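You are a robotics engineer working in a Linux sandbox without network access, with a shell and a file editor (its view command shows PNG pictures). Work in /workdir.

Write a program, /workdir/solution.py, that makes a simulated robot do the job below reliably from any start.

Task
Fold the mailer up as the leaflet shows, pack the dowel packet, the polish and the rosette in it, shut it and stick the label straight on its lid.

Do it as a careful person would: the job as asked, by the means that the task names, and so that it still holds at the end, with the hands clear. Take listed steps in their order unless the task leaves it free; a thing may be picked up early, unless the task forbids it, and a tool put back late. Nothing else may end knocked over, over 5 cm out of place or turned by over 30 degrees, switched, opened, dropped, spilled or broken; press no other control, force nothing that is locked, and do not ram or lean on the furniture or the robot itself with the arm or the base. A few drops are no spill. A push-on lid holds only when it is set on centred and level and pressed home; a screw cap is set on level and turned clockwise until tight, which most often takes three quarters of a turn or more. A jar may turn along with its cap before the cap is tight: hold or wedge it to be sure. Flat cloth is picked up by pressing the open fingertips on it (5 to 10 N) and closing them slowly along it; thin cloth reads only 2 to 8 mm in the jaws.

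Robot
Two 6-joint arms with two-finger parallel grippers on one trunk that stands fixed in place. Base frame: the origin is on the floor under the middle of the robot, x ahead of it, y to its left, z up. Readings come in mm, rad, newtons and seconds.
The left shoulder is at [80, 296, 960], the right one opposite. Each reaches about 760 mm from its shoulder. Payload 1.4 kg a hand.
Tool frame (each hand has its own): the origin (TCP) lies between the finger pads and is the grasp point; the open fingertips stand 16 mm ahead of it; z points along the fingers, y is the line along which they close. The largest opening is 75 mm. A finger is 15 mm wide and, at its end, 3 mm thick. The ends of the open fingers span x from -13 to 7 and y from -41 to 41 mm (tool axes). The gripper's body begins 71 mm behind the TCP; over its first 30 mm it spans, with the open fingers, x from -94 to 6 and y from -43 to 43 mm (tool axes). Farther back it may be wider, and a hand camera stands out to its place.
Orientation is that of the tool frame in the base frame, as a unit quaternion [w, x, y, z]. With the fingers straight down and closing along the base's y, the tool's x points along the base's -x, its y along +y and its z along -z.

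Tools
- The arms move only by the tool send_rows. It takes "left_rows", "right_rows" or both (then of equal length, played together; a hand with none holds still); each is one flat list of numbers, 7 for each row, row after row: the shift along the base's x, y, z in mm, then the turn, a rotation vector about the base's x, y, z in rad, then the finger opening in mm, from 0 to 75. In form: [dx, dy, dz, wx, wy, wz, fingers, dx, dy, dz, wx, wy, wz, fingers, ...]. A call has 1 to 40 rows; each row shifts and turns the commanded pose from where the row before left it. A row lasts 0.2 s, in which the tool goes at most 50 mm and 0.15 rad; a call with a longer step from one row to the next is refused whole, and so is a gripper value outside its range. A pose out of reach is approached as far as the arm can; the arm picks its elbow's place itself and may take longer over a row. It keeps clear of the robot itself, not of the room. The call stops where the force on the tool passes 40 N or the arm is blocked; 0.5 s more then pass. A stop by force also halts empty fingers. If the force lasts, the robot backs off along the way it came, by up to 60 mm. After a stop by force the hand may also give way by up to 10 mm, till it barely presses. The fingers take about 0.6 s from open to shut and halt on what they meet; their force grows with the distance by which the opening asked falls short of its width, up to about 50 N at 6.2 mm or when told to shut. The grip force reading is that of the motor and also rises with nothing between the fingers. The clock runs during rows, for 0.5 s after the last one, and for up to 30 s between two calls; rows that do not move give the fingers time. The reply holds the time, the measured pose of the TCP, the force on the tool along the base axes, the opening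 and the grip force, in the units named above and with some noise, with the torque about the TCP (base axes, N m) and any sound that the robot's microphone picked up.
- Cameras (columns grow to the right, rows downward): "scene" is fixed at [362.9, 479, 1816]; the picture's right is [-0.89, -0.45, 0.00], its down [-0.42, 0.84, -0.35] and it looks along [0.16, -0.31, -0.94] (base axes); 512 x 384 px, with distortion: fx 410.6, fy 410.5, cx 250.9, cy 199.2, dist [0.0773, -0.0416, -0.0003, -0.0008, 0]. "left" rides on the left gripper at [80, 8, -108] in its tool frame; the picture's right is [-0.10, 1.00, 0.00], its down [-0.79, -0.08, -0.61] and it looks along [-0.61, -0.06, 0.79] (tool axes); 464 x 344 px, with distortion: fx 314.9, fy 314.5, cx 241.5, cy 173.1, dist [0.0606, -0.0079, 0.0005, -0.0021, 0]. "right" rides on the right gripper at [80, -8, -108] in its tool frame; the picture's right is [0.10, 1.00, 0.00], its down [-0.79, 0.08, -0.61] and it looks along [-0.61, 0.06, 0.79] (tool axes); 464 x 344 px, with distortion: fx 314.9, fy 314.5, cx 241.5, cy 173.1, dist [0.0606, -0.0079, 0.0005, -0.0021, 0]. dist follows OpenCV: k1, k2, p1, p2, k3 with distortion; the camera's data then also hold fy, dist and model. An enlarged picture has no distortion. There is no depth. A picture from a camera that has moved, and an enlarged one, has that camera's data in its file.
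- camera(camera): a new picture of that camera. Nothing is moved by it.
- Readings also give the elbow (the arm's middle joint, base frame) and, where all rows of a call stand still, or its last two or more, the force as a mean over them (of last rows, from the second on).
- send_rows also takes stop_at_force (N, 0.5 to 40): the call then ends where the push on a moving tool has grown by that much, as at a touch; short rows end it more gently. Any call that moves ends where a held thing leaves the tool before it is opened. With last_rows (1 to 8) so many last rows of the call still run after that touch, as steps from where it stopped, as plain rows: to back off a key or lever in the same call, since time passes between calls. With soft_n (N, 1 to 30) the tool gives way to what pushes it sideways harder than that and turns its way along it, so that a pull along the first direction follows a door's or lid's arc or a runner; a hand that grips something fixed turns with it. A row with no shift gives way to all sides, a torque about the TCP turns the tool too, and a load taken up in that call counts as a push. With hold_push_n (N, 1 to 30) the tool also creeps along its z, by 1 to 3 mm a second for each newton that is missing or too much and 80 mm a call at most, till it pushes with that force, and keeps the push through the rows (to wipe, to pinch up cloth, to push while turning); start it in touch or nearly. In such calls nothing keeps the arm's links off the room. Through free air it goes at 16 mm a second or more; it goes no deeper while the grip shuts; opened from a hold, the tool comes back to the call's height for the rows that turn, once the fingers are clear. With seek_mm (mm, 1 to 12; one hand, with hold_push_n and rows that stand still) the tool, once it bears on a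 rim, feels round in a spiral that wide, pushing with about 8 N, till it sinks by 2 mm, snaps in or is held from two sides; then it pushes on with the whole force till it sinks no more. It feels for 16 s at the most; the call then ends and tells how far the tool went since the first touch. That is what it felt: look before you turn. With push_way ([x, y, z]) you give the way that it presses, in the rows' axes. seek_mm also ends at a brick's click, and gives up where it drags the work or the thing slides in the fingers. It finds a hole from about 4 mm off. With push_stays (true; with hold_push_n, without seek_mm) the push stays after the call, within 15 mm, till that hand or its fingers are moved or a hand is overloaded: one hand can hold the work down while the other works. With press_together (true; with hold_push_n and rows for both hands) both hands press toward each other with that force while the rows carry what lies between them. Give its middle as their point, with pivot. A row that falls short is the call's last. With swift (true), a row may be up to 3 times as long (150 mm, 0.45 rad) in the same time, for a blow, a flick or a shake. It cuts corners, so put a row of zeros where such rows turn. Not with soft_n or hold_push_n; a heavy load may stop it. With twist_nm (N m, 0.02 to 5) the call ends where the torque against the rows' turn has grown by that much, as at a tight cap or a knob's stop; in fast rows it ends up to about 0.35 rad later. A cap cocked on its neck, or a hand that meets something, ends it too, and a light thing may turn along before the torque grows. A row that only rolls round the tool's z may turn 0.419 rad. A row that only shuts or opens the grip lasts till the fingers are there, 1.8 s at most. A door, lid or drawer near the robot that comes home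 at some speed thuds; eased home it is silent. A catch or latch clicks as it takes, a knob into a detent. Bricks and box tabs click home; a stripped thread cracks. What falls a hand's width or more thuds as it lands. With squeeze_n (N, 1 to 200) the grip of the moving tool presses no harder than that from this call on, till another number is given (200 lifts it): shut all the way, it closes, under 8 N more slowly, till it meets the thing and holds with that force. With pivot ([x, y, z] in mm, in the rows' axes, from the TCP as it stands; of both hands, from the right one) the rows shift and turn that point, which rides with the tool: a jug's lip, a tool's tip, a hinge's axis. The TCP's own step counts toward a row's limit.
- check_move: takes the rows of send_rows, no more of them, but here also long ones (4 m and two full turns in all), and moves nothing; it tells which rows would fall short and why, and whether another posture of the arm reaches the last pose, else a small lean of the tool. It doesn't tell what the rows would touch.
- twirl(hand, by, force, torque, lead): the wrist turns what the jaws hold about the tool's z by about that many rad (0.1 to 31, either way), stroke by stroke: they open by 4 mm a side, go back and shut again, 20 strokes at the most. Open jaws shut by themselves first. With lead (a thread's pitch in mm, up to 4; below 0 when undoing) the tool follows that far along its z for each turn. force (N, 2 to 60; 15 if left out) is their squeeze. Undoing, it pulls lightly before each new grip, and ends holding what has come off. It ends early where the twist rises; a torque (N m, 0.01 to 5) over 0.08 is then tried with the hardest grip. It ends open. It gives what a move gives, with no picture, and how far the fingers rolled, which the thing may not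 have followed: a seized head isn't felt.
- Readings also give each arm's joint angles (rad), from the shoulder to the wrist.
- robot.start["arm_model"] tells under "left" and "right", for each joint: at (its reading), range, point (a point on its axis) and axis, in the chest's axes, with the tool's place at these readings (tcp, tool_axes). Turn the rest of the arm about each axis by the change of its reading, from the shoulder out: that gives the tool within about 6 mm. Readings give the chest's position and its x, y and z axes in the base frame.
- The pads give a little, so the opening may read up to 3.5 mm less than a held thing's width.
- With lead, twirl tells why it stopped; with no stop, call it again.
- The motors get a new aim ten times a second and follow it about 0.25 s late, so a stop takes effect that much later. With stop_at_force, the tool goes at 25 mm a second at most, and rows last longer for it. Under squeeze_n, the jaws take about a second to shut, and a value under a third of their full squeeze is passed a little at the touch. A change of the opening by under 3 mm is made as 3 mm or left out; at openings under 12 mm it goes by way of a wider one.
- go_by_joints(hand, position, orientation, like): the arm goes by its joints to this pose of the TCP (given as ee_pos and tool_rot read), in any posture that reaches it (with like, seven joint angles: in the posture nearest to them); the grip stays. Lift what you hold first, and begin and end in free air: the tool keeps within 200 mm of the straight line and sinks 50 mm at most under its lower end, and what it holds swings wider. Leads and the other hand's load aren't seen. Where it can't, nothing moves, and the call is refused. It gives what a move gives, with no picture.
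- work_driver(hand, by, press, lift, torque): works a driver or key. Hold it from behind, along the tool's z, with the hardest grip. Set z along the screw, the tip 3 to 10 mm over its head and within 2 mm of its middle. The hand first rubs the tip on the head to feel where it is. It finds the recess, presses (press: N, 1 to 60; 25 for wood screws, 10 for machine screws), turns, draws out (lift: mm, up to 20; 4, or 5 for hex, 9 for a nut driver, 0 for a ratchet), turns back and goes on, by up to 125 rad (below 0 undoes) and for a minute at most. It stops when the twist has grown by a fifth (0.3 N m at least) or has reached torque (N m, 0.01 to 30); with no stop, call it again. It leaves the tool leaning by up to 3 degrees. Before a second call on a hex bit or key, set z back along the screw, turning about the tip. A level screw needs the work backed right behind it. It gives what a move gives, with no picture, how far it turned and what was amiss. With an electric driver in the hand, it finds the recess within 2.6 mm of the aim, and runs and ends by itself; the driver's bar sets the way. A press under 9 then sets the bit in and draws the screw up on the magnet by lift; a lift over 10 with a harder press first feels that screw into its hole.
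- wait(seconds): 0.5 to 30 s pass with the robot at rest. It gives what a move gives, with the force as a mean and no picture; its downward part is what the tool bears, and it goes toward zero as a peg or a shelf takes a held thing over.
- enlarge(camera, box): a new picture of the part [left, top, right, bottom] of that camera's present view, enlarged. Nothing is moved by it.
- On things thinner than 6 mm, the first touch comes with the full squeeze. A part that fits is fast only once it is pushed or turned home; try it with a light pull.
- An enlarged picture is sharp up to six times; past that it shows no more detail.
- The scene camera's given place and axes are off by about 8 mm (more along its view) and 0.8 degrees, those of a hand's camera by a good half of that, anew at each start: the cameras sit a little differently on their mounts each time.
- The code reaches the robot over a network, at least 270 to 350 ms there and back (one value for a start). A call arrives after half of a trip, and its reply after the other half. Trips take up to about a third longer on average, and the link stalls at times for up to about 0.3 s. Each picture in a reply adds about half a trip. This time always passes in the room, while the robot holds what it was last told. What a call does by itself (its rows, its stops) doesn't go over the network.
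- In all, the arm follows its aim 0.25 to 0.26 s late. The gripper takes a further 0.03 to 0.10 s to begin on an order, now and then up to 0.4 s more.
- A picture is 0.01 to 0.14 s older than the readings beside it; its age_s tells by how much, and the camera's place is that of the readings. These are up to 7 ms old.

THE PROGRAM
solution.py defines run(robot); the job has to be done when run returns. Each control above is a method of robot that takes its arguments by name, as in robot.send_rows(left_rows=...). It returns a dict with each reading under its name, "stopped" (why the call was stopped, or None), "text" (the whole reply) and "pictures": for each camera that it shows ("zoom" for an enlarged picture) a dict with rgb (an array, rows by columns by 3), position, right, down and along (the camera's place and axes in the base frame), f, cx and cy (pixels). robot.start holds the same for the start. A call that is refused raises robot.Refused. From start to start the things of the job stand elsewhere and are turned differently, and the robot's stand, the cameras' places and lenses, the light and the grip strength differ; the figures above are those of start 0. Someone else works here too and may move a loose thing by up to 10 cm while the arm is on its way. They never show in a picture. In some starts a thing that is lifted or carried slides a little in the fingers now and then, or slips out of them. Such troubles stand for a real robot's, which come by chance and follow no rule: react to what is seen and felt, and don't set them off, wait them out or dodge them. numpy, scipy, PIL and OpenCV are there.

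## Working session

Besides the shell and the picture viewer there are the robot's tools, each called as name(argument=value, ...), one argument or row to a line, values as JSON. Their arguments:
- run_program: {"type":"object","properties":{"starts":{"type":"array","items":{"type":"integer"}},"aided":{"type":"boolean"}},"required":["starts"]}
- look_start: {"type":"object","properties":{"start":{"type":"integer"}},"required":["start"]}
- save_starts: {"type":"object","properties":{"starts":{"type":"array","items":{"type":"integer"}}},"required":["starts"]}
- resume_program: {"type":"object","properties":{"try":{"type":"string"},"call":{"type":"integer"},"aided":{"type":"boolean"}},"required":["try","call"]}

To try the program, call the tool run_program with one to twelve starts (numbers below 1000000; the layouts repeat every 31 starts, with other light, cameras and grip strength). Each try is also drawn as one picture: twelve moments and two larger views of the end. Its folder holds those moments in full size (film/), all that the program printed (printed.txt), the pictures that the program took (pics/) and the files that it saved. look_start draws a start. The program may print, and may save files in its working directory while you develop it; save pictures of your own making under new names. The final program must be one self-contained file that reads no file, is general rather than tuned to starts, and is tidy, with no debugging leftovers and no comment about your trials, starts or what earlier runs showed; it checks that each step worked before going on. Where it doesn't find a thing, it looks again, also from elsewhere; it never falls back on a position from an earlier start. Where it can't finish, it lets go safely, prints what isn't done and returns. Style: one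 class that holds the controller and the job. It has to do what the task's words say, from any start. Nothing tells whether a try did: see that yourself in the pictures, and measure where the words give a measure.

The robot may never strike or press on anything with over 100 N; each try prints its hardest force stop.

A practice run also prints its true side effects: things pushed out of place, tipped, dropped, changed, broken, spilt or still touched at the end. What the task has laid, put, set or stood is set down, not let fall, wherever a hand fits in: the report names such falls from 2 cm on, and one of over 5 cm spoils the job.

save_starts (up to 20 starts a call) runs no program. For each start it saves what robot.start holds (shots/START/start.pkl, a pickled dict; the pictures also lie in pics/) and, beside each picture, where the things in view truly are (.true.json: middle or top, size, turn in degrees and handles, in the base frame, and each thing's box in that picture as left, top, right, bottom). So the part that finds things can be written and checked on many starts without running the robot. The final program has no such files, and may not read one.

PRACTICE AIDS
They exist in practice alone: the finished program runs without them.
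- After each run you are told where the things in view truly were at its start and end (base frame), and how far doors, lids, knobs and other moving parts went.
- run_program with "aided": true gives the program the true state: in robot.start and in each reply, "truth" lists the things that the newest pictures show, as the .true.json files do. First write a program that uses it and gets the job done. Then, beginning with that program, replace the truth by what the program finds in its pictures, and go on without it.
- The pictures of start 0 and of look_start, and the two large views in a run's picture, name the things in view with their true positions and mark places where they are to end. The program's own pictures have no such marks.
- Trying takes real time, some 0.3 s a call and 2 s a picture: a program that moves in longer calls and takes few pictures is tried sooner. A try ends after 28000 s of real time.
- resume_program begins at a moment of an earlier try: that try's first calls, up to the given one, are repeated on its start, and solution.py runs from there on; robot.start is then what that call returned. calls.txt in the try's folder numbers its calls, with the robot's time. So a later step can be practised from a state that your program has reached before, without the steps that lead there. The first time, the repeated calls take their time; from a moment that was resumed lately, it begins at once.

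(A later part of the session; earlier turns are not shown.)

```bash
cd /workdir/dev; cat src/70_do.py
```

```text
    # ---------------------------------------------------------------- working on the card

    def at(self, tip, R=None, opening=None, force=None, **_):
        """A stop for a move, from its values in the box's frame."""
        M, origin = box_frame(self.place)
        pushes = force is not None and force.any()
        return origin + M @ tip, None if R is None else M @ R, opening, M @ force if pushes else None

    def tip(self, hand):
        M, origin = box_frame(self.place)
        return (self.pose(hand)[0] - origin) @ M

    def touch_down(self, hand, tip):
        """Lower the fingers till they bear on what lies at about this place; tells how much higher they are."""
        self.move(hand, self.at(tip + 8 * Z), step=12, exact=3)
        self.move(hand, self.at(tip + 3 * Z), exact=1.2)
        self.move(hand, self.at(tip, force=-3 * Z), self.at(tip, force=-5 * Z))
        self.st(hand, "touch")
        return (self.tip(hand)[2] - tip[2]) * Z

    def take_hold(self, hand, tip, force):
        """Press the mailer down with a force or, with none, clamp its wall."""
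        if not force:
            if self.move(hand, self.at(tip), step=12, exact=1.5):
                self.move(hand, (None, None, 0), rest=2)
            if not 0.8 < self.width(hand) < 15:
                raise Failure(f"the {hand} hand missed its hold")
            return
        self.move(hand, self.at(tip + 5 * Z), step=12, exact=2.5)
        press = [self.at(tip, force=-share * force * Z) for share in (0, 0.3, 0.6, 1)]
        if not self.move(hand, *press, step=6):
            raise Failure(f"the {hand} hand cannot hold the mailer down")

    def let_go(self, hand, hold):
        if hold[0]["opening"] == CLAMP:
            self.move(hand, (None, None, CLAMP), rest=1)
        self.move(hand, self.at(hold[0]["tip"] + 4 * Z), self.at(**hold[1]), step=12)

    def follow(self, hand, way, extra=None):
        """Go along a way stop by stop, adding to an extra push where the fingers lag; tells how many stops were reached."""
        extra = 0 * Z if extra is None else extra
        for i, s in enumerate(way):
            for again in (True, False):
                free = self.move(hand, self.at(**{**s, "force": s["force"] + extra}), step=12)
                self.st(hand, f"{[round(a) for a in s['folds'].values()]} plan {s['force'].round(1)} extra {extra.round(1)}")
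                self.watch()
                lag = s["tip"] - self.tip(hand)
                if np.linalg.norm(lag) > (26 if free and again else 17 if free or again else 7):
                    return i
                J = box_frame(self.place)[0].T @ self.true_pose(hand, self.aim[hand])[2][:3]
                extra[:] = limited(extra + 0.7 * np.linalg.solve(J / STIFFNESS @ J.T + 0.3 * np.eye(3), lag), 3)
                if np.linalg.norm(lag) < (3 if s is way[-1] or not free else 12):
                    break
        return len(way)

    def swing(self, hand, way):
        self.move(hand, self.at(**way[1]), step=12, exact=1.5)
        reached = self.follow(hand, way[2:])
        self.peek()
        self.retrace(hand, way[:reached + 3])

    def sweep(self, hand, way):
        """Push a stiff flap round, the harder the less it yields, and keep up with the holding hand as that gives way."""
        def target(s):
            held, axes = self.pose(OTHER[hand])
            return rest + (held - rest) * [1, 1, 0] + exp(log(axes @ rest_axes.T) * Z) @ (self.at(**s)[0] - rest)

        (rest, rest_axes), extra = self.pose(OTHER[hand]), 0 * Z
        self.move(hand, self.at(**way[1]), step=12, exact=1.5)
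        self.move(hand, self.at(way[2]["tip"]))
        for i in range(3, len(way)):
            _, R, _, force = self.at(**way[i])
            spin = cross(unit(self.at(**way[i - 1])[3]), unit(force))
            extra = exp(spin) @ extra
            for _ in range(4):
                self.move(hand, (target(way[i]), R, 0, force + extra), step=12)
                lag = cross(unit(spin), cross(target(way[i]) - self.pose(hand)[0], unit(spin)))
                outward = unit(cross(force, spin))
                self.st(hand, f"{[round(a) for a in way[i]['folds'].values()]} plan {way[i]['force'].round(1)} extra {(extra @ box_frame(self.place)[0]).round(1)} lag {lag @ unit(force):.1f}/{np.linalg.norm(lag):.1f} held {((target(way[i]) - self.at(**way[i])[0]) @ box_frame(self.place)[0]).round(1)}")
                self.watch()
                extra = limited(extra + 0.12 * lag - outward * max((extra + 0.12 * lag) @ outward - 0.8, 0), 4)
                if lag @ unit(force) < 3:
                    break
            if lag @ unit(force) < -13:
                return self.move(hand, (self.pose(hand)[0] - 60 * R[:, 2],), step=10)
            if lag @ unit(force) > 10:
                break
        self.peek()
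        self.retrace(hand, way[:i + 1])

    def retrace(self, hand, way):
        """Go back along a way, so that the card springs back gently."""
        self.move(hand, *(self.at(**{**s, "force": None}) for s in way[-2::-1]), step=25)

    def crease(self, hand, way):
        self.move(hand, self.at(**way[1]), step=12, exact=1.5)
        reached = self.follow(hand, way[2:-2])
        if reached < len(way) - 7:
            return self.retrace(hand, way[:reached + 3])
        self.move(hand, *(self.at(**s) for s in way[-2:]), step=10)
        self.peek()

    def roll(self, hand, way):
        """The jaws rise as they close on the double wall, so that its tab clears the base, and pinch it till it clicks."""
        self.move(hand, self.at(**way[1]), step=12, exact=1.5)
        inward, clicks = np.sign(way[6]["force"]) * X, self.clicks
        reached = self.follow(hand, way[2:6] + shifted(way[6:7], 6 * inward))
        way = shifted(way, np.clip((self.tip(hand) - way[6]["tip"]) @ inward - 1, -2, 5) * inward)
        reached += self.follow(hand, way[7:-4]) if reached == 5 else 0
        if reached < len(way) - 7:
            tip, R = self.pose(hand)
            return self.move(hand, (tip, None, 74), (tip - 60 * R[:, 2],), step=8)
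        self.move(hand, *(self.at(**s) for s in way[-4:-1]), step=2.5, rest=1, squeeze_n=20)
        for pinch in range(3):
            self.move(hand, (None, None, 0), rest=4, squeeze_n=20)
            self.st(hand, "pinched")
            self.peek()
            self.move(hand, self.at(self.tip(hand), force=-4 * Z), rest=2, step=3, squeeze_n=8)
            self.move(hand, self.at(self.tip(hand)), (None, None, 15), step=1.5, rest=2)
            self.st(hand, "eased")
            self.peek()
            if self.clicks > clicks:
                break
            self.move(hand, self.at(self.tip(hand) + 5 * Z, None, 18), step=3)
        self.move(hand, (None, None, way[-1]["opening"]), self.at(**way[-1]), step=8)

    def scoop(self, hand, way):
        way = shifted(way, self.touch_down(hand, way[1]["tip"]))
        self.move(hand, self.at(way[2]["tip"], force=1.3 * way[2]["force"] - 3 * Z), step=3, rest=2)
        self.st(hand, "loaded")
        self.move(hand, *(self.at(**s) for s in way[2:]), step=5, rest=2)
        self.st(hand, "up")
        self.peek()
        self.move(hand, self.at(way[-1]["tip"]), self.at(way[-1]["tip"] - 25 * unit(way[2]["force"])), step=8)

    def spread_in_notch(self, hand, tip):
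        """Set the shut fingers on the table in the flat front wall's notch and spread them; tells how much higher they are."""
        self.move(hand, self.at(tip + self.touch_down(hand, tip), None, 18, vec(0, 1.5, -4)), step=3, rest=2)
        self.st(hand, "spread")
        self.closeup(hand)
        return (self.tip(hand)[2] - tip[2]) * Z

    def lift_by_notch(self, hand, way):
        way = shifted(way, self.spread_in_notch(hand, way[1]["tip"]))
        self.follow(hand, way[3:])
        self.closeup(hand)
        self.peek()
        self.move(hand, *(self.at(**{**s, "force": None}) for s in way[-2:4:-1]))
        self.move(hand, (None, None, 0), rest=1)
        self.move(hand, self.at(self.tip(hand) + vec(0, -25, 25)))

    def enter(self, hand, way):
        """The hand's camera shows how far to sink and to squeeze: the tuck has to pass the front wall, yet keep its spring."""
        self.move(hand, self.at(**way[1]), step=12, exact=1.5)
        extra, sunk, squeeze, place = 0 * Z, 0 * Z, 0, self.place
        going = self.follow(hand, way[2:6], extra) == 4
        for s in way[6:-3]:
            for _ in range(4 * going):
                tip = s["tip"] + sunk + squeeze / 2 * np.sign(s["R"][1, 1]) * s["R"][:, 1]
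                going = self.follow(hand, [{**s, "tip": tip, "opening": s["opening"] - squeeze}], extra) == 1
                place, lid, tuck = self.wedged(hand, place, s["folds"])
                short, past = s["folds"]["lid"] - lid, lid + self.angles["back wall"] > 154
                sunk += 0.7 * np.clip(short, -8, 8) * vec(0, -cos(lid), -sin(lid))
                going &= short < 20 and (tuck > 96 or not past)
                if not going or (short < 3 if past else tuck > 106.5 and s is not way[-4]):
                    break
                if tuck <= 106.5 and not past:
                    squeeze = min(squeeze + np.clip((110 - tuck) / 2.2, 3, 6), s["opening"] - 26)
        if going:
            self.follow(hand, shifted(way[-3:], sunk), extra)
            self.move(hand, self.at(way[-1]["tip"] + sunk, force=-6 * Z), rest=3)
            self.peek()
        self.move(hand, self.at(self.tip(hand), None, 70), self.at(self.tip(hand) + 25 * Z), step=6)
        self.move(hand, self.at(**{**way[0], "opening": 70}))
        self.place = place

    def fetch(self, name, grip):
        """Take a thing off the table with the right hand, unless it has been moved; tells whether it is held."""
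        middle = self.things[name]["middle"]
        tip, R = grip_pose(middle * [1, 1, 0] + TABLE * Z, *grip)
        self.go("right", tip + 70 * Z, R, 75)
        self.move("right", (tip + 38 * Z,), exact=2)
        pic = self.look("right")
        seen = self.find_things(pic).get(name)
        aside = np.linalg.norm(cross(unit(seen["middle"] - pic["at"]), middle - pic["at"])) if seen else np.inf
        self.note("before", name, aside, seen and ((seen["middle"] - middle).round(1), seen["match"]))
        if aside < 10 or self.tries[f"pack the {name}"] % 3 == 2 and not 16 < aside < np.inf:
            self.move("right", (tip + 20 * Z,), (tip,), step=8, exact=2)
            self.st("right", "round it")
            if self.pose("right")[0][2] - tip[2] < 6:
                self.move("right", (None, None, 0), rest=3, squeeze_n=11)
                self.st("right", "gripped")
            if not self.holding(name):
                self.move("right", (None, None, 75), rest=1)
        self.move("right", (tip + 70 * Z,), step=10)
        return self.holding(name)

    def put_back(self, thing, grip):
        tip, R = grip_pose(thing["middle"] * [1, 1, 0] + TABLE * Z, *grip)
        self.go("right", tip + 70 * Z, R, load=28)
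        self.move("right", (tip,), step=8, exact=2)
        self.move("right", (None, None, 75), rest=2)
        self.move("right", (tip + 70 * Z,))

    def holding(self, name):
        return any(size and -6 < self.width("right") - size < 5 for size in THINGS[name][:2])

    def set_down(self, name, plan):
        """Carry a thing into the tray and let go of it, unless it has slipped from the fingers."""
        way, (x, y, *_, yaw) = plan["way"], plan["settings"][1:]
        self.go("right", *self.at(**way[0])[:2], load=28)
        self.refine("right")
        self.move("right", self.at(way[1]["tip"]), exact=1.5)
        if not self.holding(name):
            return
        self.move("right", *(self.at(s["tip"]) for s in way[2:]), step=8, exact=2)
        self.st("right", "down")
        self.peek()
        self.packed[name] = block((x, y), THINGS[name], yaw) + (CARD - TABLE) * Z
        self.move("right", (None, None, self.width("right") + 9), rest=3)
        self.move("right", *(self.at(s["tip"]) for s in way[-2::-1]), step=8)

    def peel(self, hand, grip):
        """Take the label by its free end and peel it off the feeder; tells whether it is off."""
        tips, R = self.peel_way(*grip)
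        self.go(hand, tips[0], R, 34)
        self.move(hand, (tips[1],), exact=2)
        self.move(hand, (tips[2],), step=8, exact=1.5)
        self.move(hand, (None, None, 0), rest=3)
        self.st(hand, "pinched")
        self.move(hand, *((tip,) for tip in tips[3:]), step=5)
        self.st(hand, "peeled")
        left = self.find_label(self.zoom(self.label[0], 330))
        return self.width(hand) > 0.15 or left is None or np.linalg.norm(left[0] - self.label[0]) > 10

    def lay(self, hand, side, grip):
        """Carry the label to the lid, see how it sits in the fingers, and lay it on."""
        way = self.lay_way(side, grip)
        self.go(hand, *self.at(**way[0])[:2], load=70)
        self.refine(hand)
        self.move(hand, self.at(**way[1]), exact=1.5)
        way = self.lay_way(side, grip, *self.held_label(hand, side))
        self.move(hand, self.at(**way[1]), exact=1.5)
        self.peek()
        for s in way[2:6]:
            self.move(hand, self.at(**s), step=5, exact=None if s is way[5] else 2)
        self.peek()
        self.carried = {}
        self.move(hand, self.at(**way[6]), step=3, rest=2)
        self.move(hand, self.at(**way[7]), step=3)
        self.move(hand, self.at(**way[8]))

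    def dab(self, hand, way):
        for s in way[1:-1]:
            self.move(hand, self.at(s["tip"] + 8 * Z), exact=3)
            self.move(hand, *(self.at(s["tip"], force=-force * Z) for force in (0, 3, 5)), step=4, rest=3)
            self.st(hand, "dab")
            self.move(hand, self.at(s["tip"] + 12 * Z), step=6)
        self.move(hand, self.at(**way[-1]))

    def carry_out(self, plan, action):
        """One hand holds the card, if need be, while the other works."""
        hand, hold = plan["hand"], plan.get("hold")
        self.note("plan", hand, plan["settings"], plan["score"], *((hold[0]["tip"], hold[0]["R"][:, 2], hold[0]["R"][:, 1], hold[0]["opening"], plan["press"]) if hold else ()))
        self.park(*SIDES)
        if hold:
            self.go(OTHER[hand], *self.at(**hold[1])[:3])
            self.refine(OTHER[hand])
        try:
            if hold:
                self.take_hold(OTHER[hand], hold[0]["tip"], plan["press"])
                self.st(OTHER[hand], "hold")
            self.go(hand, *self.at(**plan["way"][0])[:3])
            self.refine(hand)
            action(hand, plan["way"])
            self.park(hand)
        finally:
            if hold:
                self.let_go(OTHER[hand], hold)

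    def slide(self, hand, grip, path):
        """Take the mailer by a handle and slide it through a row of places."""
        def pose(place):
            return self.handle_pose(hand, grip, *box_frame(place))

        self.park(OTHER[hand])
        tip, R = pose(self.place)
        pressed, spread = grip["R"] is None, 0 < grip["opening"] < 20
        free, held = (0, grip["opening"]) if spread else (grip["opening"], 0)
        self.go(hand, tip - 45 * R[:, 2], R, free)
        self.refine(hand)
        path = uniform_filter1d(np.r_[[self.place], path[1:], path[-1:]], 3, axis=0, mode="nearest")
        if spread and grip["tip"][2] < 5:
            grip = {**grip, "tip": grip["tip"] + self.spread_in_notch(hand, grip["tip"] * [1, 1, 0])}
        elif not self.move(hand, pose(self.place), step=12, exact=None if pressed else 1.2):
            return self.move(hand, (tip - 45 * R[:, 2],))
        self.move(hand, (*pose(self.place), held, -6 * Z if pressed else None), rest=1)
        self.st(hand, "taken")
        for first in range(1, len(path), 4):
            if spread and self.width(hand) > held - 0.6 or not spread and not pressed and self.width(hand) < 0.8:
                break
            stops = []
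            for place in path[first:first + 4]:
                ahead = unit(pose(place)[0] - pose(self.place)[0] + 1e-6)
                stops.append((*pose(place), held, 3 * ahead - 6 * Z if pressed else None))
                self.place = place
            self.move(hand, *stops, step=10)
            self.st(hand, "slid")
        tip, R = self.pose(hand)
        self.place = self.place + (tip - pose(self.place)[0]) * [1, 1, 0]
        self.move(hand, (tip, None, free), rest=1)
        self.move(hand, (tip - 35 * R[:, 2],))
```

```bash
cd /workdir/dev; sed -n 328,460p src/10_head.py; cat src/45_inspect.py
```

```text
        folded = R @ turn(panel["axis"], angles[name])
        frames[name] = folded, t + (R - folded) @ panel["hinge"]
    return frames


def card_points(angles):
    return np.concatenate([PANELS[name]["points"] @ R.T + t for name, (R, t) in panel_frames(angles).items()])


def placed(angles, name, point):
    """Where a point of a panel, given in the flat blank's frame, has got to."""
    R, t = panel_frames(angles)[name]
    return R @ point + t


def touching(angles, name, point, R, lead):
    """Where a pad's tip is when its finger touches a panel's face near a point on it, and the way that it pushes.

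    The finger is the one on the side of the tool's y given by lead; with lead 0 the fingers are shut."""
    (axes, shift), face = panel_frames(angles)[name], -1 if point[2] else 1
    finger = np.concatenate([FINGER * [1, side, 1] for side in ([lead] if lead else [1, -1])]) @ R.T @ axes
    depth = (face * finger[over(name, finger + point), 2]).max(initial=0)
    return axes @ (point - face * depth * Z) + shift, face * axes[:, 2]


def sole(R, opening=0.0):
    """How far the fingers' lowest corner lies below the middle of their tips, for one or many sets of axes."""
    return -(np.concatenate([FINGER * [1, s, 1] + s * opening / 2 * Y for s in (1, -1)]) @ R[..., 2, :].T).min(0)


def finger_gap(card, tips, Rs, openings):
    """How near the fingers come to a tree of the card's points, up to 7 mm, in one or many poses."""
    local = np.concatenate([FINGER * [1, s, 1] + np.multiply.outer(openings, [s * Y / 2]) for s in (1, -1)], -2)
    return card.query(tips[..., None, :] + local @ Rs.swapaxes(-1, -2), distance_upper_bound=7)[0].min(-1, initial=7)


def limited(v, most):
    return v * min(1, most / (np.linalg.norm(v) + 1e-9))


def span(rest):
    """How far a crease that rests at an angle bends on before it gives way."""
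    return max(rest, 0) * (1 / KEEPS - 1) + GIVE


def spring(name, rest, angle):
    """The moment with which a crease resists at an angle."""
    return PANELS[name]["moment"] * np.clip((angle - rest) / span(rest), 0.02, 1)


def sprung(angle):
    """The angle to which a crease springs back from this one."""
    return KEEPS * (angle - GIVE)


def bowed(angles, names, point, push):
    """The angles of the creases between a push on a point and the crease that it works on."""
    panels = {name: PANELS[name] for name in names}
    return {name: angles[name] + span(angles[name]) * min(push * (point - p["hinge"]) @ p["out"] / p["moment"], 1)
            for name, p in panels.items()}


def needed_press(holds, tips, forces):
    """How hard each of some points must be held down, for the mailer neither to slide nor to tip under these pushes."""
    twist = np.abs(cross(tips - holds[:, None], forces)[..., 2]) / np.where(np.abs(holds[:, :1]) < 93.2, 90, 45)
    press = (forces[:, 2] + (np.linalg.norm(forces[:, :2], axis=1) + twist) / 0.55).max(1)
    for way, edge in ((X, 93.2), (-X, 93.2), (Y, 51.6), (-Y, 51.6)):
        tipping = (forces[:, 2] * (edge - tips @ way) + forces @ way * tips[:, 2]).max()
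        lever = edge - holds @ way
        hinged = tipping + forces[:, 2].max() * 60 * (lever < -53) - 65
        press = np.maximum(press, np.where(lever > 0, (tipping - 50) / np.maximum(lever, 1), hinged))
    return press


def side_wall(side, outer, bend):
    """A side wall's three angles, from the first and the sum of the other two."""
    top = np.interp(bend, (0, 75, 180), (0, 72, 86))
    return {f"{side} outer wall": outer, f"{side} wall top": top, f"{side} inner wall": bend - top}


def bend_of(angles, side):
    return angles[f"{side} wall top"] + angles[f"{side} inner wall"]


def row_and_ears(side):
    return [f"{side} {part}" for part in ("outer wall", "back ear", "front ear")]


def locked(angles, side):
    return angles[f"{side} outer wall"] > 80 and bend_of(angles, side) > 160


def pushed_back(angles):
    """The folds with an open lid as far back as a hand that reaches under it may push it."""
    return {**angles, "lid": 23} if 23 < angles["lid"] < 50 else angles


def stop(tip, R, opening=0.0, folds=None, force=0 * Z):
    """A pose on a hand's way in the box's frame, with the folds that have changed by then and the push it takes."""
    return dict(tip=tip, R=R, opening=opening, folds=folds or {}, force=force)


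def shifted(way, shift):
    return [{**s, "tip": s["tip"] + shift} for s in way]


def fold(name, lay_out, action, *outcomes):
    """A step of the folding: its name, what lays out its work, its action, and the angles that should or may come of it."""
    return name, lay_out, action, outcomes


def cast(origin, directions, frames):
    """The panel that each ray meets first (-1 for none), and how far off."""
    first, distance = np.full(len(directions), -1), np.full(len(directions), 1e5)
    for name, (R, t) in frames.items():
        o, d = (origin - t) @ R, directions @ R
        far = ((CARD if o[2] > CARD / 2 else 0) - o[2]) / np.where(d[:, 2] == 0, 1e-9, d[:, 2])
        hit = over(name, o + far[:, None] * d) & (far > 0) & (far < distance)
        first[hit], distance[hit] = NAMES.index(name), far[hit]
    return first, distance


def box_frame(place):
    return turn(Z, place[2]), vec(place[0], place[1], TABLE)


class Failure(Exception):
    """A step that could not be done."""



    # ---------------------------------------------------------------- inspecting the folds

    def likeness(self, pics, fit):
        """How well a fit explains the pictures' edges and their card-coloured parts."""
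        total, frames = (fit["hit"] - 0.5).sum(), panel_frames(fit["angles"])
        for pic, (eye, R) in zip(pics, fit["cameras"]):
            if "card" not in pic:
                uv = np.argwhere(pic["hidden"][::7, ::7] == 0)[:, ::-1] * 7.0
                _, red, yellow = self.tints(pic)
                card = np.clip(np.minimum(red / 0.08, yellow / 0.12), 0, 1)
                pic["card"] = rays(uv, pic) @ pic["R"], sample(card, uv) - 0.5
            total += 0.6 * pic["card"][1][cast(eye, pic["card"][0] @ R.T, frames)[0] >= 0].sum()
        return total

    def match(self, pics, starts, names):
        """The fit that explains the pictures best; where a panel fits badly, its crease is tried at other angles."""
        def attempt(start, reaches, shift):
            angles, caught = dict(start["angles"]), []
            for side in SIDES:
                angles.update(side_wall(side, angles[f"{side} outer wall"], bend_of(angles, side)))
                if locked(angles, side):
                    angles.update(side_wall(side, 89, 178), **dict.fromkeys(row_and_ears(side), 89))
                    caught += [*row_and_ears(side), f"{side} inner wall"]
            if len(caught) == 8:
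                angles.update({"front wall": 89.5, "back wall": 89.5})
                caught += ["front wall", "back wall"]
            hinges = {name: 5 if name in names else 2.5 for name in creases if name not in caught and (
                name in names or max(abs(angles[n]) for n in (name, name.replace("inner wall", "wall top"))) > 3)}
            fit = self.fit_edges(pics, reaches, shift, hinges, {**start, "angles": angles})
            return {**fit, "score": self.likeness(pics, fit)}

        creases = [name for name in NAMES[1:] if not name.endswith("top")]
        best = max((attempt(start, (16, 10, 6, 3, 2), (6, 2)) for start in starts), key=lambda fit: fit["score"])
        for name in creases * 2:
            own, carried = best["hit"][best["panel"] == NAMES.index(name)], best["hit"][RIDES[name][best["panel"]]]
            if all(hits.sum() >= 0.6 * len(hits) - 1 for hits in (own, carried)) and (len(own) > 5 or name not in names):
                continue
            lever = ((RIM[RIDES[name][OWNER]] - PANELS[name]["hinge"]) @ PANELS[name]["out"]).max()
            angles = np.arange(-12 * name.endswith("ear"), 116, np.clip(1100 / lever, 7, 16))
            if name.endswith("inner wall"):
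                angles = np.arange(0, 181, 15) - best["angles"][name.replace("inner wall", "wall top")]
            fits = [attempt({**best, "angles": {**best["angles"], name: a}}, (9, 3), (1, 0.3)) for a in angles]
            fit = attempt(max(fits, key=lambda fit: fit["score"]), (9, 5, 3, 2), (3, 1))
            if fit["score"] > best["score"] + 3:
                best = fit
        return attempt(best, (3, 2), (3, 1))

    def viewpoints(self, names):
        """Hands and postures from which these flaps show their angles well, the best first."""
        M, origin = box_frame(self.place)
        frames, groups = panel_frames(self.angles), {True: [], False: []}
        for name, (R, t) in frames.items():
            rim = PANELS[name]["rim"][::3] @ R.T + t
            groups[bool(set(PANELS[name]["chain"]) & set(names))].append(np.c_[rim, np.tile(R[:, 2], (len(rim), 1))])
        anchor = np.concatenate(groups[False])
        flaps, found = np.concatenate(groups[True] or [anchor]), []
        liking = (0, 1, 1, 0.3) if names else (0, 0.5, 0.9, 1)
        for hand in sorted(SIDES.keys() - self.carried):
            q, eyes, Rs = self.views(hand, origin + M @ flaps[:, :3].mean(0), 40, (250, 430), 2000)
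            eyes, Rs = (eyes - origin) @ M, M.T @ Rs
            sights = flaps[:, :3] - eyes[:, None]
            facing = np.abs(dot(unit(sights), flaps[:, 3:]))
            worth = self.in_view(hand, flaps[:, :3], eyes, Rs) * np.interp(facing, (0.2, 0.4, 0.75, 1), liking)
            worth *= np.interp(np.linalg.norm(sights, axis=-1), (250, 500), (1, 0.4))
            worth *= (0.3 + np.minimum(self.in_view(hand, anchor[:, :3], eyes, Rs).mean(1), 0.7))[:, None]
            for i in np.argsort(-worth.mean(1))[:25]:
                clear = cast(eyes[i], sights[i], frames)[1] > 0.96
                found.append(((worth[i] * clear).mean() - 0.03 * np.abs(q[i] - self.aim[hand]).max(), hand, q[i]))
        return [view[1:] for view in sorted(found, key=lambda view: -view[0])]

    def inspect(self, *outcomes):
        """Find the mailer's place and folds, from above and if need be with a hand's camera; outcomes are guesses."""
        names, tried = list({name for outcome in outcomes for name in outcome if not name.endswith("top")}), []
        starts = [dict(place=self.place, angles={**self.angles, **outcome}) for outcome in (*outcomes, {})]
        self.park(*SIDES)
        pics = [self.zoom(box_frame(self.place)[1] + 30 * Z, 560)]
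        fit = max((self.fit_edges(pics, (16, 10, 6, 3, 2), (8, 3), start=start) for start in starts),
                  key=lambda fit: fit["hit"].sum())
        if fit["hit"].mean() < 0.4:
            found = self.find_blank(self.zoom(box_frame(self.place)[1], 900), np.arange(-48, 49, 4) + self.place[2])
            if found is not None:
                starts += [{**start, "place": found} for start in starts]
                pics = [self.zoom(box_frame(found)[1] + 30 * Z, 560)]
        while True:
            fit = self.match(pics, starts, names)
            doubtful = [name for name in names if fit["spread"].get(name, 0) > 2 + 3 * ("inner" in name)
                        or (fit["angles"][name] < 25 and "inner" not in name or name in LID_FLAPS) and not tried
                        or fit["hit"][RIDES[name][fit["panel"]]].sum() < 0.5 * RIDES[name][fit["panel"]].sum()]
            self.note("match", len(pics), fit["hit"].mean() * 100, fit["score"], doubtful)
            if fit["hit"].mean() > 0.5:
                self.place, self.angles = fit["place"], fit["angles"]
                if not doubtful or len(tried) == 2:
                    return
            if len(tried) == 4 or not self.look_over(doubtful, tried):
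                if fit["hit"].mean() > 0.5:
                    return
                raise Failure("the mailer cannot be made out")
            pics.append(self.look(tried[-1][0]))
            starts = [fit] + [{**start, "place": self.place} for start in starts[:len(outcomes) + 1]]

    def look_over(self, names, tried):
        """Take a hand's camera to a view of these flaps that is not among those tried."""
        for hand, q in self.viewpoints(names):
            if not any(hand == other and np.abs(q - done).max() < 0.4 for other, done in tried):
                try:
                    self.park(OTHER[hand])
                    self.travel(hand, q, 75)
                except Failure:
                    continue
                tried.append((hand, q))
                return True
        return False

    def check_unmoved(self):
        """Fail if the scene camera shows the mailer elsewhere than it is thought to be."""
        fit = self.fit_edges([self.zoom(box_frame(self.place)[1] + 30 * Z, 560)], (9, 6, 3, 2), (4, 1.5))
        self.note("unmoved?", fit["hit"].sum(), len(fit["hit"]), fit["place"] - self.place)
        if len(fit["hit"]) > 30 and (fit["hit"].mean() < 0.35 or np.linalg.norm((fit["place"] - self.place) * [1, 1, 2]) > 8):
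            raise Failure("the mailer has been moved")

    def refine(self, hand):
        """Till a hand is parked, correct its calibration by how its own camera sees the mailer."""
        pic = self.look(hand)
        fit = self.fit_edges([pic], (14, 9, 6, 4, 3, 2))
        (eye, R), (M, origin), tip = fit["cameras"][0], box_frame(self.place), self.pose(hand)[0]
        error = origin + M @ (eye + R @ ((tip - pic["at"]) @ pic["R"])) - tip
        self.note("refine", hand, error @ M, fit["hit"].sum(), len(fit["hit"]))
        if fit["hit"].sum() < max(20, 0.4 * len(fit["hit"])) or np.linalg.norm(error) > 9:
            return self.check_unmoved()
        self.fix[hand][6:9] += error
        self.corrected[hand] += error

    def wedged(self, hand, place, folds):
        """The mailer's place and the angles of lid and tuck, as the hand that straddles them sees them."""
        pic, (tip, axes) = self.look(hand), self.pose(hand)
        starts = [dict(place=place, angles={**self.angles, "lid": folds["lid"] + lid, "tuck": folds["tuck"] + tuck})
                  for lid, tuck in product(range(-20, 11, 5), (-20, -8, 4))]
        fit = max((self.fit_edges([pic], (24, 16, 10, 6, 3, 2), (6, 1.5), {"lid": 8, "tuck": 10, "back wall": 1.5}, start)
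                   for start in starts), key=lambda fit: fit["hit"].sum())
        (eye, R), (top, shift) = fit["cameras"][0], panel_frames(fit["angles"])["lid"]
        pads = eye + (tip + np.outer((1, -1), axes[:, 1]) * self.width(hand) / 2 - pic["at"]) @ pic["R"] @ R.T
        pad = (pads[pads[:, 1].argmin()] - shift) @ top - vec(0, 204, CARD / 2)
        lid = fit["angles"]["lid"] + fit["angles"]["back wall"] - self.angles["back wall"]
        self.note("wedged", fit["place"] - self.place, lid, heading(pad[1:]) + 3.5, fit["angles"]["tuck"], "pad", np.hypot(*pad[1:]), fit["hit"].sum(), len(fit["hit"]))
        return fit["place"], lid, heading(pad[1:]) + 3.5
```

```bash
cd /workdir/dev; cat src/80_job.py; cat exp3.py
```

```text
    # ---------------------------------------------------------------- the job

    def look_round(self):
        """Find the things that are still to be packed, and all else that is in the way."""
        self.park(*SIDES)
        pic = self.look()
        if self.label is None:
            self.note_label(self.find_label(pic))
        self.things.update({name: thing for name, thing in self.find_things(pic).items() if name not in self.packed})
        self.find_clutter(pic)

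    def get_ready(self):
        """Find all things, and calibrate both arms and all cameras on the flat blank."""
        self.park(*SIDES)
        self.sightings, self.fix = [], {hand: ARM_USUAL.copy() for hand in SIDES}
        self.place = self.find_blank(self.look())
        if self.place is None:
            raise Failure("the blank cannot be found")
        M, origin = box_frame(self.place)
        pic = self.zoom(origin + M @ BALANCE, 640)
        self.place = self.fit_edges([pic], (20, 14, 9, 6, 3, 2), (15, 5))["place"]
        self.note("sight", self.sight(pic), self.place)
        self.find_table(self.look())
        self.look_round()
        for hand in SIDES:
            self.survey(hand)
            self.park(hand)
            self.check_unmoved()
        self.label = None
        self.find_table(self.look())
        self.look_round()
        self.check()

    def next_folds(self, angles, best):
        """The folds that may come next: their names, their works, their actions, and what should or may come of them."""
        def end_height(name):
            face, reach, _ = ROWS[name]
            return placed(angles, face, (PANELS[name]["hinge"] + reach * PANELS[name]["out"]) * [1, 1, 0])[2]

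        def swing(name, top):
            return fold(f"raise the {name}", partial(self.swing_work, angles, name, top), self.swing, {name: sprung(top)})

        def side_fold(side):
            outer, bend = f"{side} outer wall", bend_of(angles, side)
            if bend >= 55:
                return fold(f"roll the {outer}", partial(self.roll_work, angles, side), self.roll,
                            side_wall(side, 89, 179), side_wall(side, 48, 115))
            if end_height(outer) < 7 and angles[outer] < 45:
                return fold(f"lift the {outer}", partial(self.scoop_work, angles, outer), self.scoop, {outer: 12})
            return fold(f"crease the {outer}", partial(self.crease_work, angles, side), self.crease,
                        side_wall(side, 18, 73), side_wall(side, 48, 20))

        if end_height("front wall") < 5.5:
            return [fold("lift the front wall", partial(self.notch_work, angles), self.lift_by_notch, {"front wall": 15})]
        if best["front wall"] < 33:
            return [swing("front wall", 88)]
        if end_height("back wall") < 8:
            return [fold("lift the lid", partial(self.scoop_work, angles, "back wall"), self.scoop, {"back wall": 0, "lid": 7})]
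        if best["back wall"] < 82:
            return [swing("back wall", 158)]
        if best["front wall"] < 81:
            return [swing("front wall", 166)]
        sides = [side for side in SIDES if not locked(angles, side)]
        ears = [fold(f"turn in the {ear}", partial(self.ear_work, angles, ear), self.swing, {ear: 92, PANELS[ear]["parent"]: 68})
                for ear in (f"{side} {end} ear" for side in sides for end in ("back", "front")) if angles[ear] < 72]
        walls = [fold(name, partial(self.upright_work, angles, wall), self.swing, {wall: 82})
                 for wall, least in (("back wall", 73), ("front wall", 76)) for name in [f"set the {wall} upright"]
                 if angles[wall] < least - 2 * self.tries[name] and len(sides) == 2]
        straight = [side for side in sides if bend_of(angles, side) < 55]
        failed = sum(self.tries[f"crease the {side} outer wall"] for side in straight)
        if straight and angles["back wall"] > self.upright(angles) + max(2.5 - 3 * failed, 0) + 2 * self.tries["lean the lid back"]:
            walls.append(fold("lean the lid back", partial(self.lean_work, angles), self.swing,
                              {"back wall": self.upright(angles) - 2}))
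        return ears or walls or [side_fold(side) for side in straight or sides]

    def next_flaps(self, angles, best):
        """The folds that may come next on the lid. Only the spring of its tuck holds it shut, so that is bent sparingly."""
        lowered, home = angles["lid"] + angles["back wall"] - 90, {"lid": 90, "tuck": 90, "back wall": 90}
        if lowered > 86 - self.tries["press the lid home"]:
            return []
        if lowered > 60:
            return [fold("press the lid home", partial(self.home_work, angles), self.swing, home)]
        if angles["tuck"] < 56 - 2 * self.tries["fold the tuck"] and min(angles[wing] for wing in LID_FLAPS[1:]) < 30:
            top = 122 + 4 * self.tries["fold the tuck"]
            return [fold("fold the tuck", partial(self.tuck_work, angles, top), self.sweep, {"tuck": 64})]
        wings = [fold(f"fold the {wing}", partial(self.wing_work, angles, wing), self.sweep, {wing: 92})
                 for wing in LID_FLAPS[1:] if angles[wing] < 84 - 2 * self.tries[f"fold the {wing}"]]
        return wings or [fold("put the tuck in", partial(self.enter_work, angles), self.enter, home, {"lid": 33, "tuck": 62})]

    def relocate(self, works):
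        """Slide the mailer to where the first of these pieces of work can be done, and as many more as can be."""
        self.tries["slide"] += 1
        self.look_round()
        places, costs, first_leg = self.routes()
        best = self.best_place(works, places, costs)
        if best is None:
            raise Failure("there is no place at which the hands reach the mailer")
        target = places[best]
        for _ in range(6):
            offsets = np.c_[places[:, :2] - target[:2], 3 * wrap(places[:, 2] - target[2])]
            leg = first_leg(np.linalg.norm(offsets, axis=1).argmin())
            self.note("target", target, leg and (leg[0], len(leg[2]), leg[2][-1]))
            if leg is None:
                return
            self.slide(*leg)
            self.check()
            if np.linalg.norm(np.r_[self.place[:2] - target[:2], 3 * wrap(self.place[2] - target[2])]) < 30:
                return
            places, costs, first_leg = self.routes()

    def outlook(self, next_folds, count=6):
        """The works of the folds ahead, if each comes out as it should."""
        angles, best, works = self.angles, self.best, []
        while len(works) < count and (folds := next_folds(angles, best)):
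            works.append(folds[0][1]())
            angles = {**angles, **folds[0][3][0]}
            best = {name: max(best[name], angle) for name, angle in angles.items()}
        return works

    def fold_once(self, next_folds):
        """Make one of the next folds, or slide the mailer to where that can be done; tells whether any was left."""
        self.best = {name: max(self.best[name], angle) for name, angle in self.angles.items()}
        folds = next_folds(self.angles, self.best)
        for name, lay_out, action, outcomes in folds:
            work = lay_out()
            work["cost"] += min(self.tries[name], 2) * self.rng.uniform(-2, 2, len(work["cost"]))
            plan = self.choose(work, self.place)
            self.note("fold", name, plan and plan["score"])
            if plan and plan["score"] > -12 - 10 * self.tries["slide"]:
                self.begin(name)
                self.carry_out(plan, action)
                self.mark("done")
                self.check(*outcomes)
                self.mark(name)
                return True
        if folds:
            self.relocate(self.outlook(next_folds))
            self.mark("relocated")
        return bool(folds)

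    def shut_once(self):
        """With its tuck folded the mailer is hard to slide, so it first goes to where the whole lid can be worked on."""
        if not self.tries["fold the tuck"] and not self.tries["slide"]:
            works = self.outlook(self.next_flaps)
            if not all((plan := self.choose(work, self.place)) and plan["score"] > 4 for work in works):
                self.relocate(works)
                self.mark("relocated")
        return self.fold_once(self.next_flaps)

    def begin(self, name):
        """Count a try at something, and give up what never comes out right."""
        self.tries[name] += 1
        self.tries["slide"] = 0
        if self.tries[name] > 9:
            raise Failure(f"it does not work to {name}")

    def search(self, hand, find, near):
        """What a function finds in a hand's pictures: first where it is thought to be, then all over the table."""
        spots = [vec(self.edge + x, y, TABLE) for x, y in ((120, -330), (320, -330), (320, -110), (120, -110), (220, 110))]
        for spot in spots if near is None else [near, near, *spots]:
            q, _, Rs = self.views(hand, spot, 15, (220, 320))
            if len(q):
                self.travel(hand, q[np.argmin(4 * Rs[:, 2, 2] + np.abs(q - self.aim[hand]).max(1))], 75)
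                if found := find(self.look(hand)):
                    return found
        return None

    def locate(self, name):
        """Find a thing on the table from above, and then more exactly with the right hand's camera; tells whether it is there."""
        self.look_round()
        self.note("from above", name, name in self.things and (self.things[name]["middle"].round(1), self.things[name]["yaw"], self.things[name]["match"]))
        found = self.search("right", lambda pic: self.find_things(pic).get(name), self.things.get(name, {}).get("middle"))
        self.note("from near", name, found and (found["middle"].round(1), found["yaw"], found["match"]), self.truth.get(name))
        if found:
            self.things[name] = found
            self.map_room()
        return bool(found)

    def pack(self, name):
        """One try at packing a thing; tells whether it is still to be packed."""
        if name in self.packed:
            return False
        if not self.locate(name):
            raise Failure(f"the {name} cannot be found")
        work = self.pack_work(self.angles, name)
        plan = self.choose(work, self.place)
        self.note("pack", name, plan and (plan["score"], plan["settings"]))
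        if plan is None:
            self.relocate([work] + [self.pack_work(self.angles, other) for other in self.things if other != name])
            self.mark("relocated")
            return True
        self.begin(f"pack the {name}")
        grip = plan["settings"][5]
        if self.fetch(name, grip):
            thing = self.things.pop(name)
            self.map_room()
            try:
                self.set_down(name, plan)
            finally:
                if name not in self.packed and self.holding(name):
                    self.put_back(thing, grip)
            self.check()
            self.mark("packed")
        return name not in self.packed

    def take_label(self):
        """One try at taking the label off its feeder, once the lid is within reach; tells whether it is still there."""
        self.look_round()
        if self.label:
            self.note_label(self.find_label(self.zoom(self.label[0], 330)))
        else:
            self.note_label(self.search("right", self.find_label, None))
        if not self.label:
            raise Failure("the label cannot be found")
        work = self.label_work(self.angles, *self.label_grips())
        plan = self.choose(work, self.place)
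        if plan is None:
            self.relocate([work, self.dab_work(self.angles, LABEL_SPOT)])
            return True
        hand, grip = plan["hand"], plan["settings"][2]
        self.note("label", hand, plan["settings"], plan["score"], self.label, self.truth.get("label"))
        self.begin("take the label")
        self.note_label(self.search(hand, self.find_label, self.label[0]))
        self.note("near", self.label)
        if self.peel(hand, grip):
            self.carried = {hand: grip}
        return not self.carried

    def lay_label(self):
        """One try at laying the label on the lid; tells whether it is still held."""
        if not self.carried:
            return False
        (hand, grip), = self.carried.items()
        work = self.label_work(self.angles, hand, [(0, grip)])
        plan = self.choose(work, self.place)
        if plan is None:
            self.relocate([work])
        else:
            self.lay(hand, *plan["settings"][1:])
        return bool(self.carried)

    def label_on_lid(self):
        """The label's middle in the box's frame, and how far it is from straight."""
        self.check()
        M, origin = box_frame(self.place)
        found = self.find_label(self.zoom(origin + M @ LABEL_SPOT, 330), LABEL_SPOT[2])
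        found = found or self.search("right", partial(self.find_label, height=LABEL_SPOT[2]), origin + M @ LABEL_SPOT)
        self.note("on lid", found and ((found[0] - origin) @ M, wrap(found[1] - self.place[2], 90)), self.truth.get("label"))
        if not found or (np.abs((found[0] - origin) @ M)[:2] > (70, 25)).any():
            raise Failure("the label is not on the lid")
        return (found[0] - origin) @ M, wrap(found[1] - self.place[2], 90)

    def press_label(self):
        """One try at pressing the label on; tells whether that is still to be done."""
        work = self.dab_work(self.angles, self.label_on_lid()[0])
        plan = self.choose(work, self.place)
        if plan is None:
            self.relocate([work])
            return True
        self.carry_out(plan, self.dab)
        if abs(skew := self.label_on_lid()[1]) > 5:
            print(f"Not done: the label sits {abs(skew):.0f} degrees askew.")
        return False

    def persist(self, step):
        """Repeat a step while something is left of it; after a failure, take stock and try again."""
        failure, failures = None, 0
        while failures < 6:
            try:
                if failure and step != self.get_ready:
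                    self.check()
                if self.tries["slide"] > 6:
                    raise Failure("the mailer cannot be slid to where the hands reach it")
                if not step():
                    return
                failure = None
            except Failure as error:
                failure, failures = error, failures + 1
                self.note("FAILURE", error, self.where(error))
        raise failure

    def steps(self):
        return {"find the blank": self.get_ready, "fold up the tray": partial(self.fold_once, self.next_folds),
                **{f"pack the {name}": partial(self.pack, name) for name in THINGS},
                "shut the mailer": self.shut_once, "take the label": self.take_label,
                "lay it on the lid": self.lay_label, "press it on": self.press_label}

    def run(self):
        steps = self.steps()
        try:
            for name in list(steps):
                self.persist(steps[name])
                del steps[name]
                self.mark("STEP " + name)
        except Failure as failure:
            print(f"Not done: {', '.join(steps)}, because {failure}.")
        for hand in self.away[::-1]:
            try:
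                self.park(hand)
            except Failure as failure:
                print(f"Not done: clear the {hand} hand away, because {failure}.")


def run(robot):
    MailerJob(robot).run()
from wrap import *
class Exp(Dev):
    def enter_work(self, angles):
        upright = 90 - angles["back wall"]
        lid, tuck = angles["lid"] - upright, angles["tuck"]
        seat = max(40, lid + 10)
        marks = [(lid, tuck, 35, -12, 8, 0), (0.6 * lid + 0.4 * seat - 6, tuck + 12, 38, -14, 5, 1.4),
                 (0.15 * lid + 0.85 * seat + 2, tuck - 5, 37, -9, 1, 1.8), (seat - 4, 86, 36, -5, -1, 2),
                 (seat + 3, 104, 37, -3, 1, 2.1), (seat / 2 + 31, 110, 37, 7, 0, 2.2), (59, 110, 37, 15, 0, 2.2),
                 (66, 110, 37, 22, 0, 2.2), (72, 109, 37, 27, 0, 2.2), (78, 100, 40, 18, None, 2.8), (84, 95, 32, 8, None, 3.2),(91,90,28,0,None,4)]

        def script(tilts, lean, flip):
            way = []
            for *folds, reach, tilt, slack, push in marks:
                folds = {"lid": folds[0] + upright, "tuck": folds[1]}
                frames, R = panel_frames({**angles, **folds}), pusher(Y, np.clip(tilt, *tilts), lean, flip)
                (top, on_top), (front, on_front), closing = frames["lid"], frames["tuck"], flip * R[:, 1]
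                if slack is None:
                    opening = reach + 30 - tilt
                    tip = top @ vec(0, 204 - reach, 0) + on_top - opening / 2 * closing
                else:
                    pad = front @ vec(0, 204 + reach, 0) + on_front
                    opening = min((on_top - pad) @ top[:, 2] / (closing @ top[:, 2]) + slack, 73)
                    tip = pad + opening / 2 * closing
                way.append(stop(tip - 7 * abs(sin(lean)) * R[:, 2], R, opening, folds, -push * Z))
            above = [stop(way[0]["tip"] + height * Z, pusher(Y, tilt, lean, flip), way[0]["opening"])
                     for height, tilt in ((45, 10), (18, 0))]
            return above + way + [stop(tip + 50 * Z, R, opening)]

        choices = [(lean ** 2 / 25 + (30 - tilts[1]) + (tilts[0] + 12) / 3, tilts, lean, flip) for tilts, lean, flip in
                   product(((-12, 30), (-7, 30), (-3, 30), (-7, 25), (0, 25)), (-20, -10, 0, 10, 20), (1, -1))]
        return self.lay_out(angles, ["lid", "front wall"], script, choices)

    def wedged(self,hand):
        self.look(hand); self.peek('')
        T={pname(t):t['now'] for t in self.truth.values() if t.get('now') is not None}
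        return T['lid'],T['tuck']

    def shut(self, hand, way):
        self.move(hand, self.at(**way[1]), step=12, exact=1.5)
        extra,wider,lower=0*Z,0,0*Z
        for i,s in enumerate(way[2:-1]):
            for again in range(3):
                g={**s,'opening':s['opening']+(wider if i<9 else 0),'tip':s['tip']+lower,'force':s['force']+extra}
                free=self.move(hand,self.at(**g),step=12)
                self.st(hand, f"{[round(a) for a in s['folds'].values()]} op {g['opening']:.1f} extra {extra.round(1)} lower {lower.round(1)}")
                lid,tuck=self.wedged(hand)
                lag=g['tip']-self.tip(hand)
                J = box_frame(self.place)[0].T @ self.true_pose(hand, self.aim[hand])[2][:3]
                extra = limited(extra + 0.7 * np.linalg.solve(J / STIFFNESS @ J.T + 0.3 * np.eye(3), lag), 3)
                ok=np.linalg.norm(lag)<(12 if i<11 else 3)
                if 4<=i<=8:
                    wider=self.width(hand)-s['opening']+(tuck-s['folds']['tuck'])/2.0
                    if i>=5: ok=ok and abs(tuck-s['folds']['tuck'])<4
                if i==8:
                    ok=lid>67
                if ok: break
        self.move(hand,self.at(way[-2]['tip'],force=-6*Z),rest=3);self.st(hand,'pressed');self.peek()
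        self.move(hand, self.at(self.tip(hand)), self.at(self.tip(hand) + 6 * Z), step=3);self.st(hand,'eased');self.peek()
        self.move(hand, self.at(self.tip(hand) + 25 * Z), step=4);self.peek()
        self.move(hand, self.at(**way[-1]), self.at(**way[0]))
        self.call('wait',seconds=5);self.peek()
```

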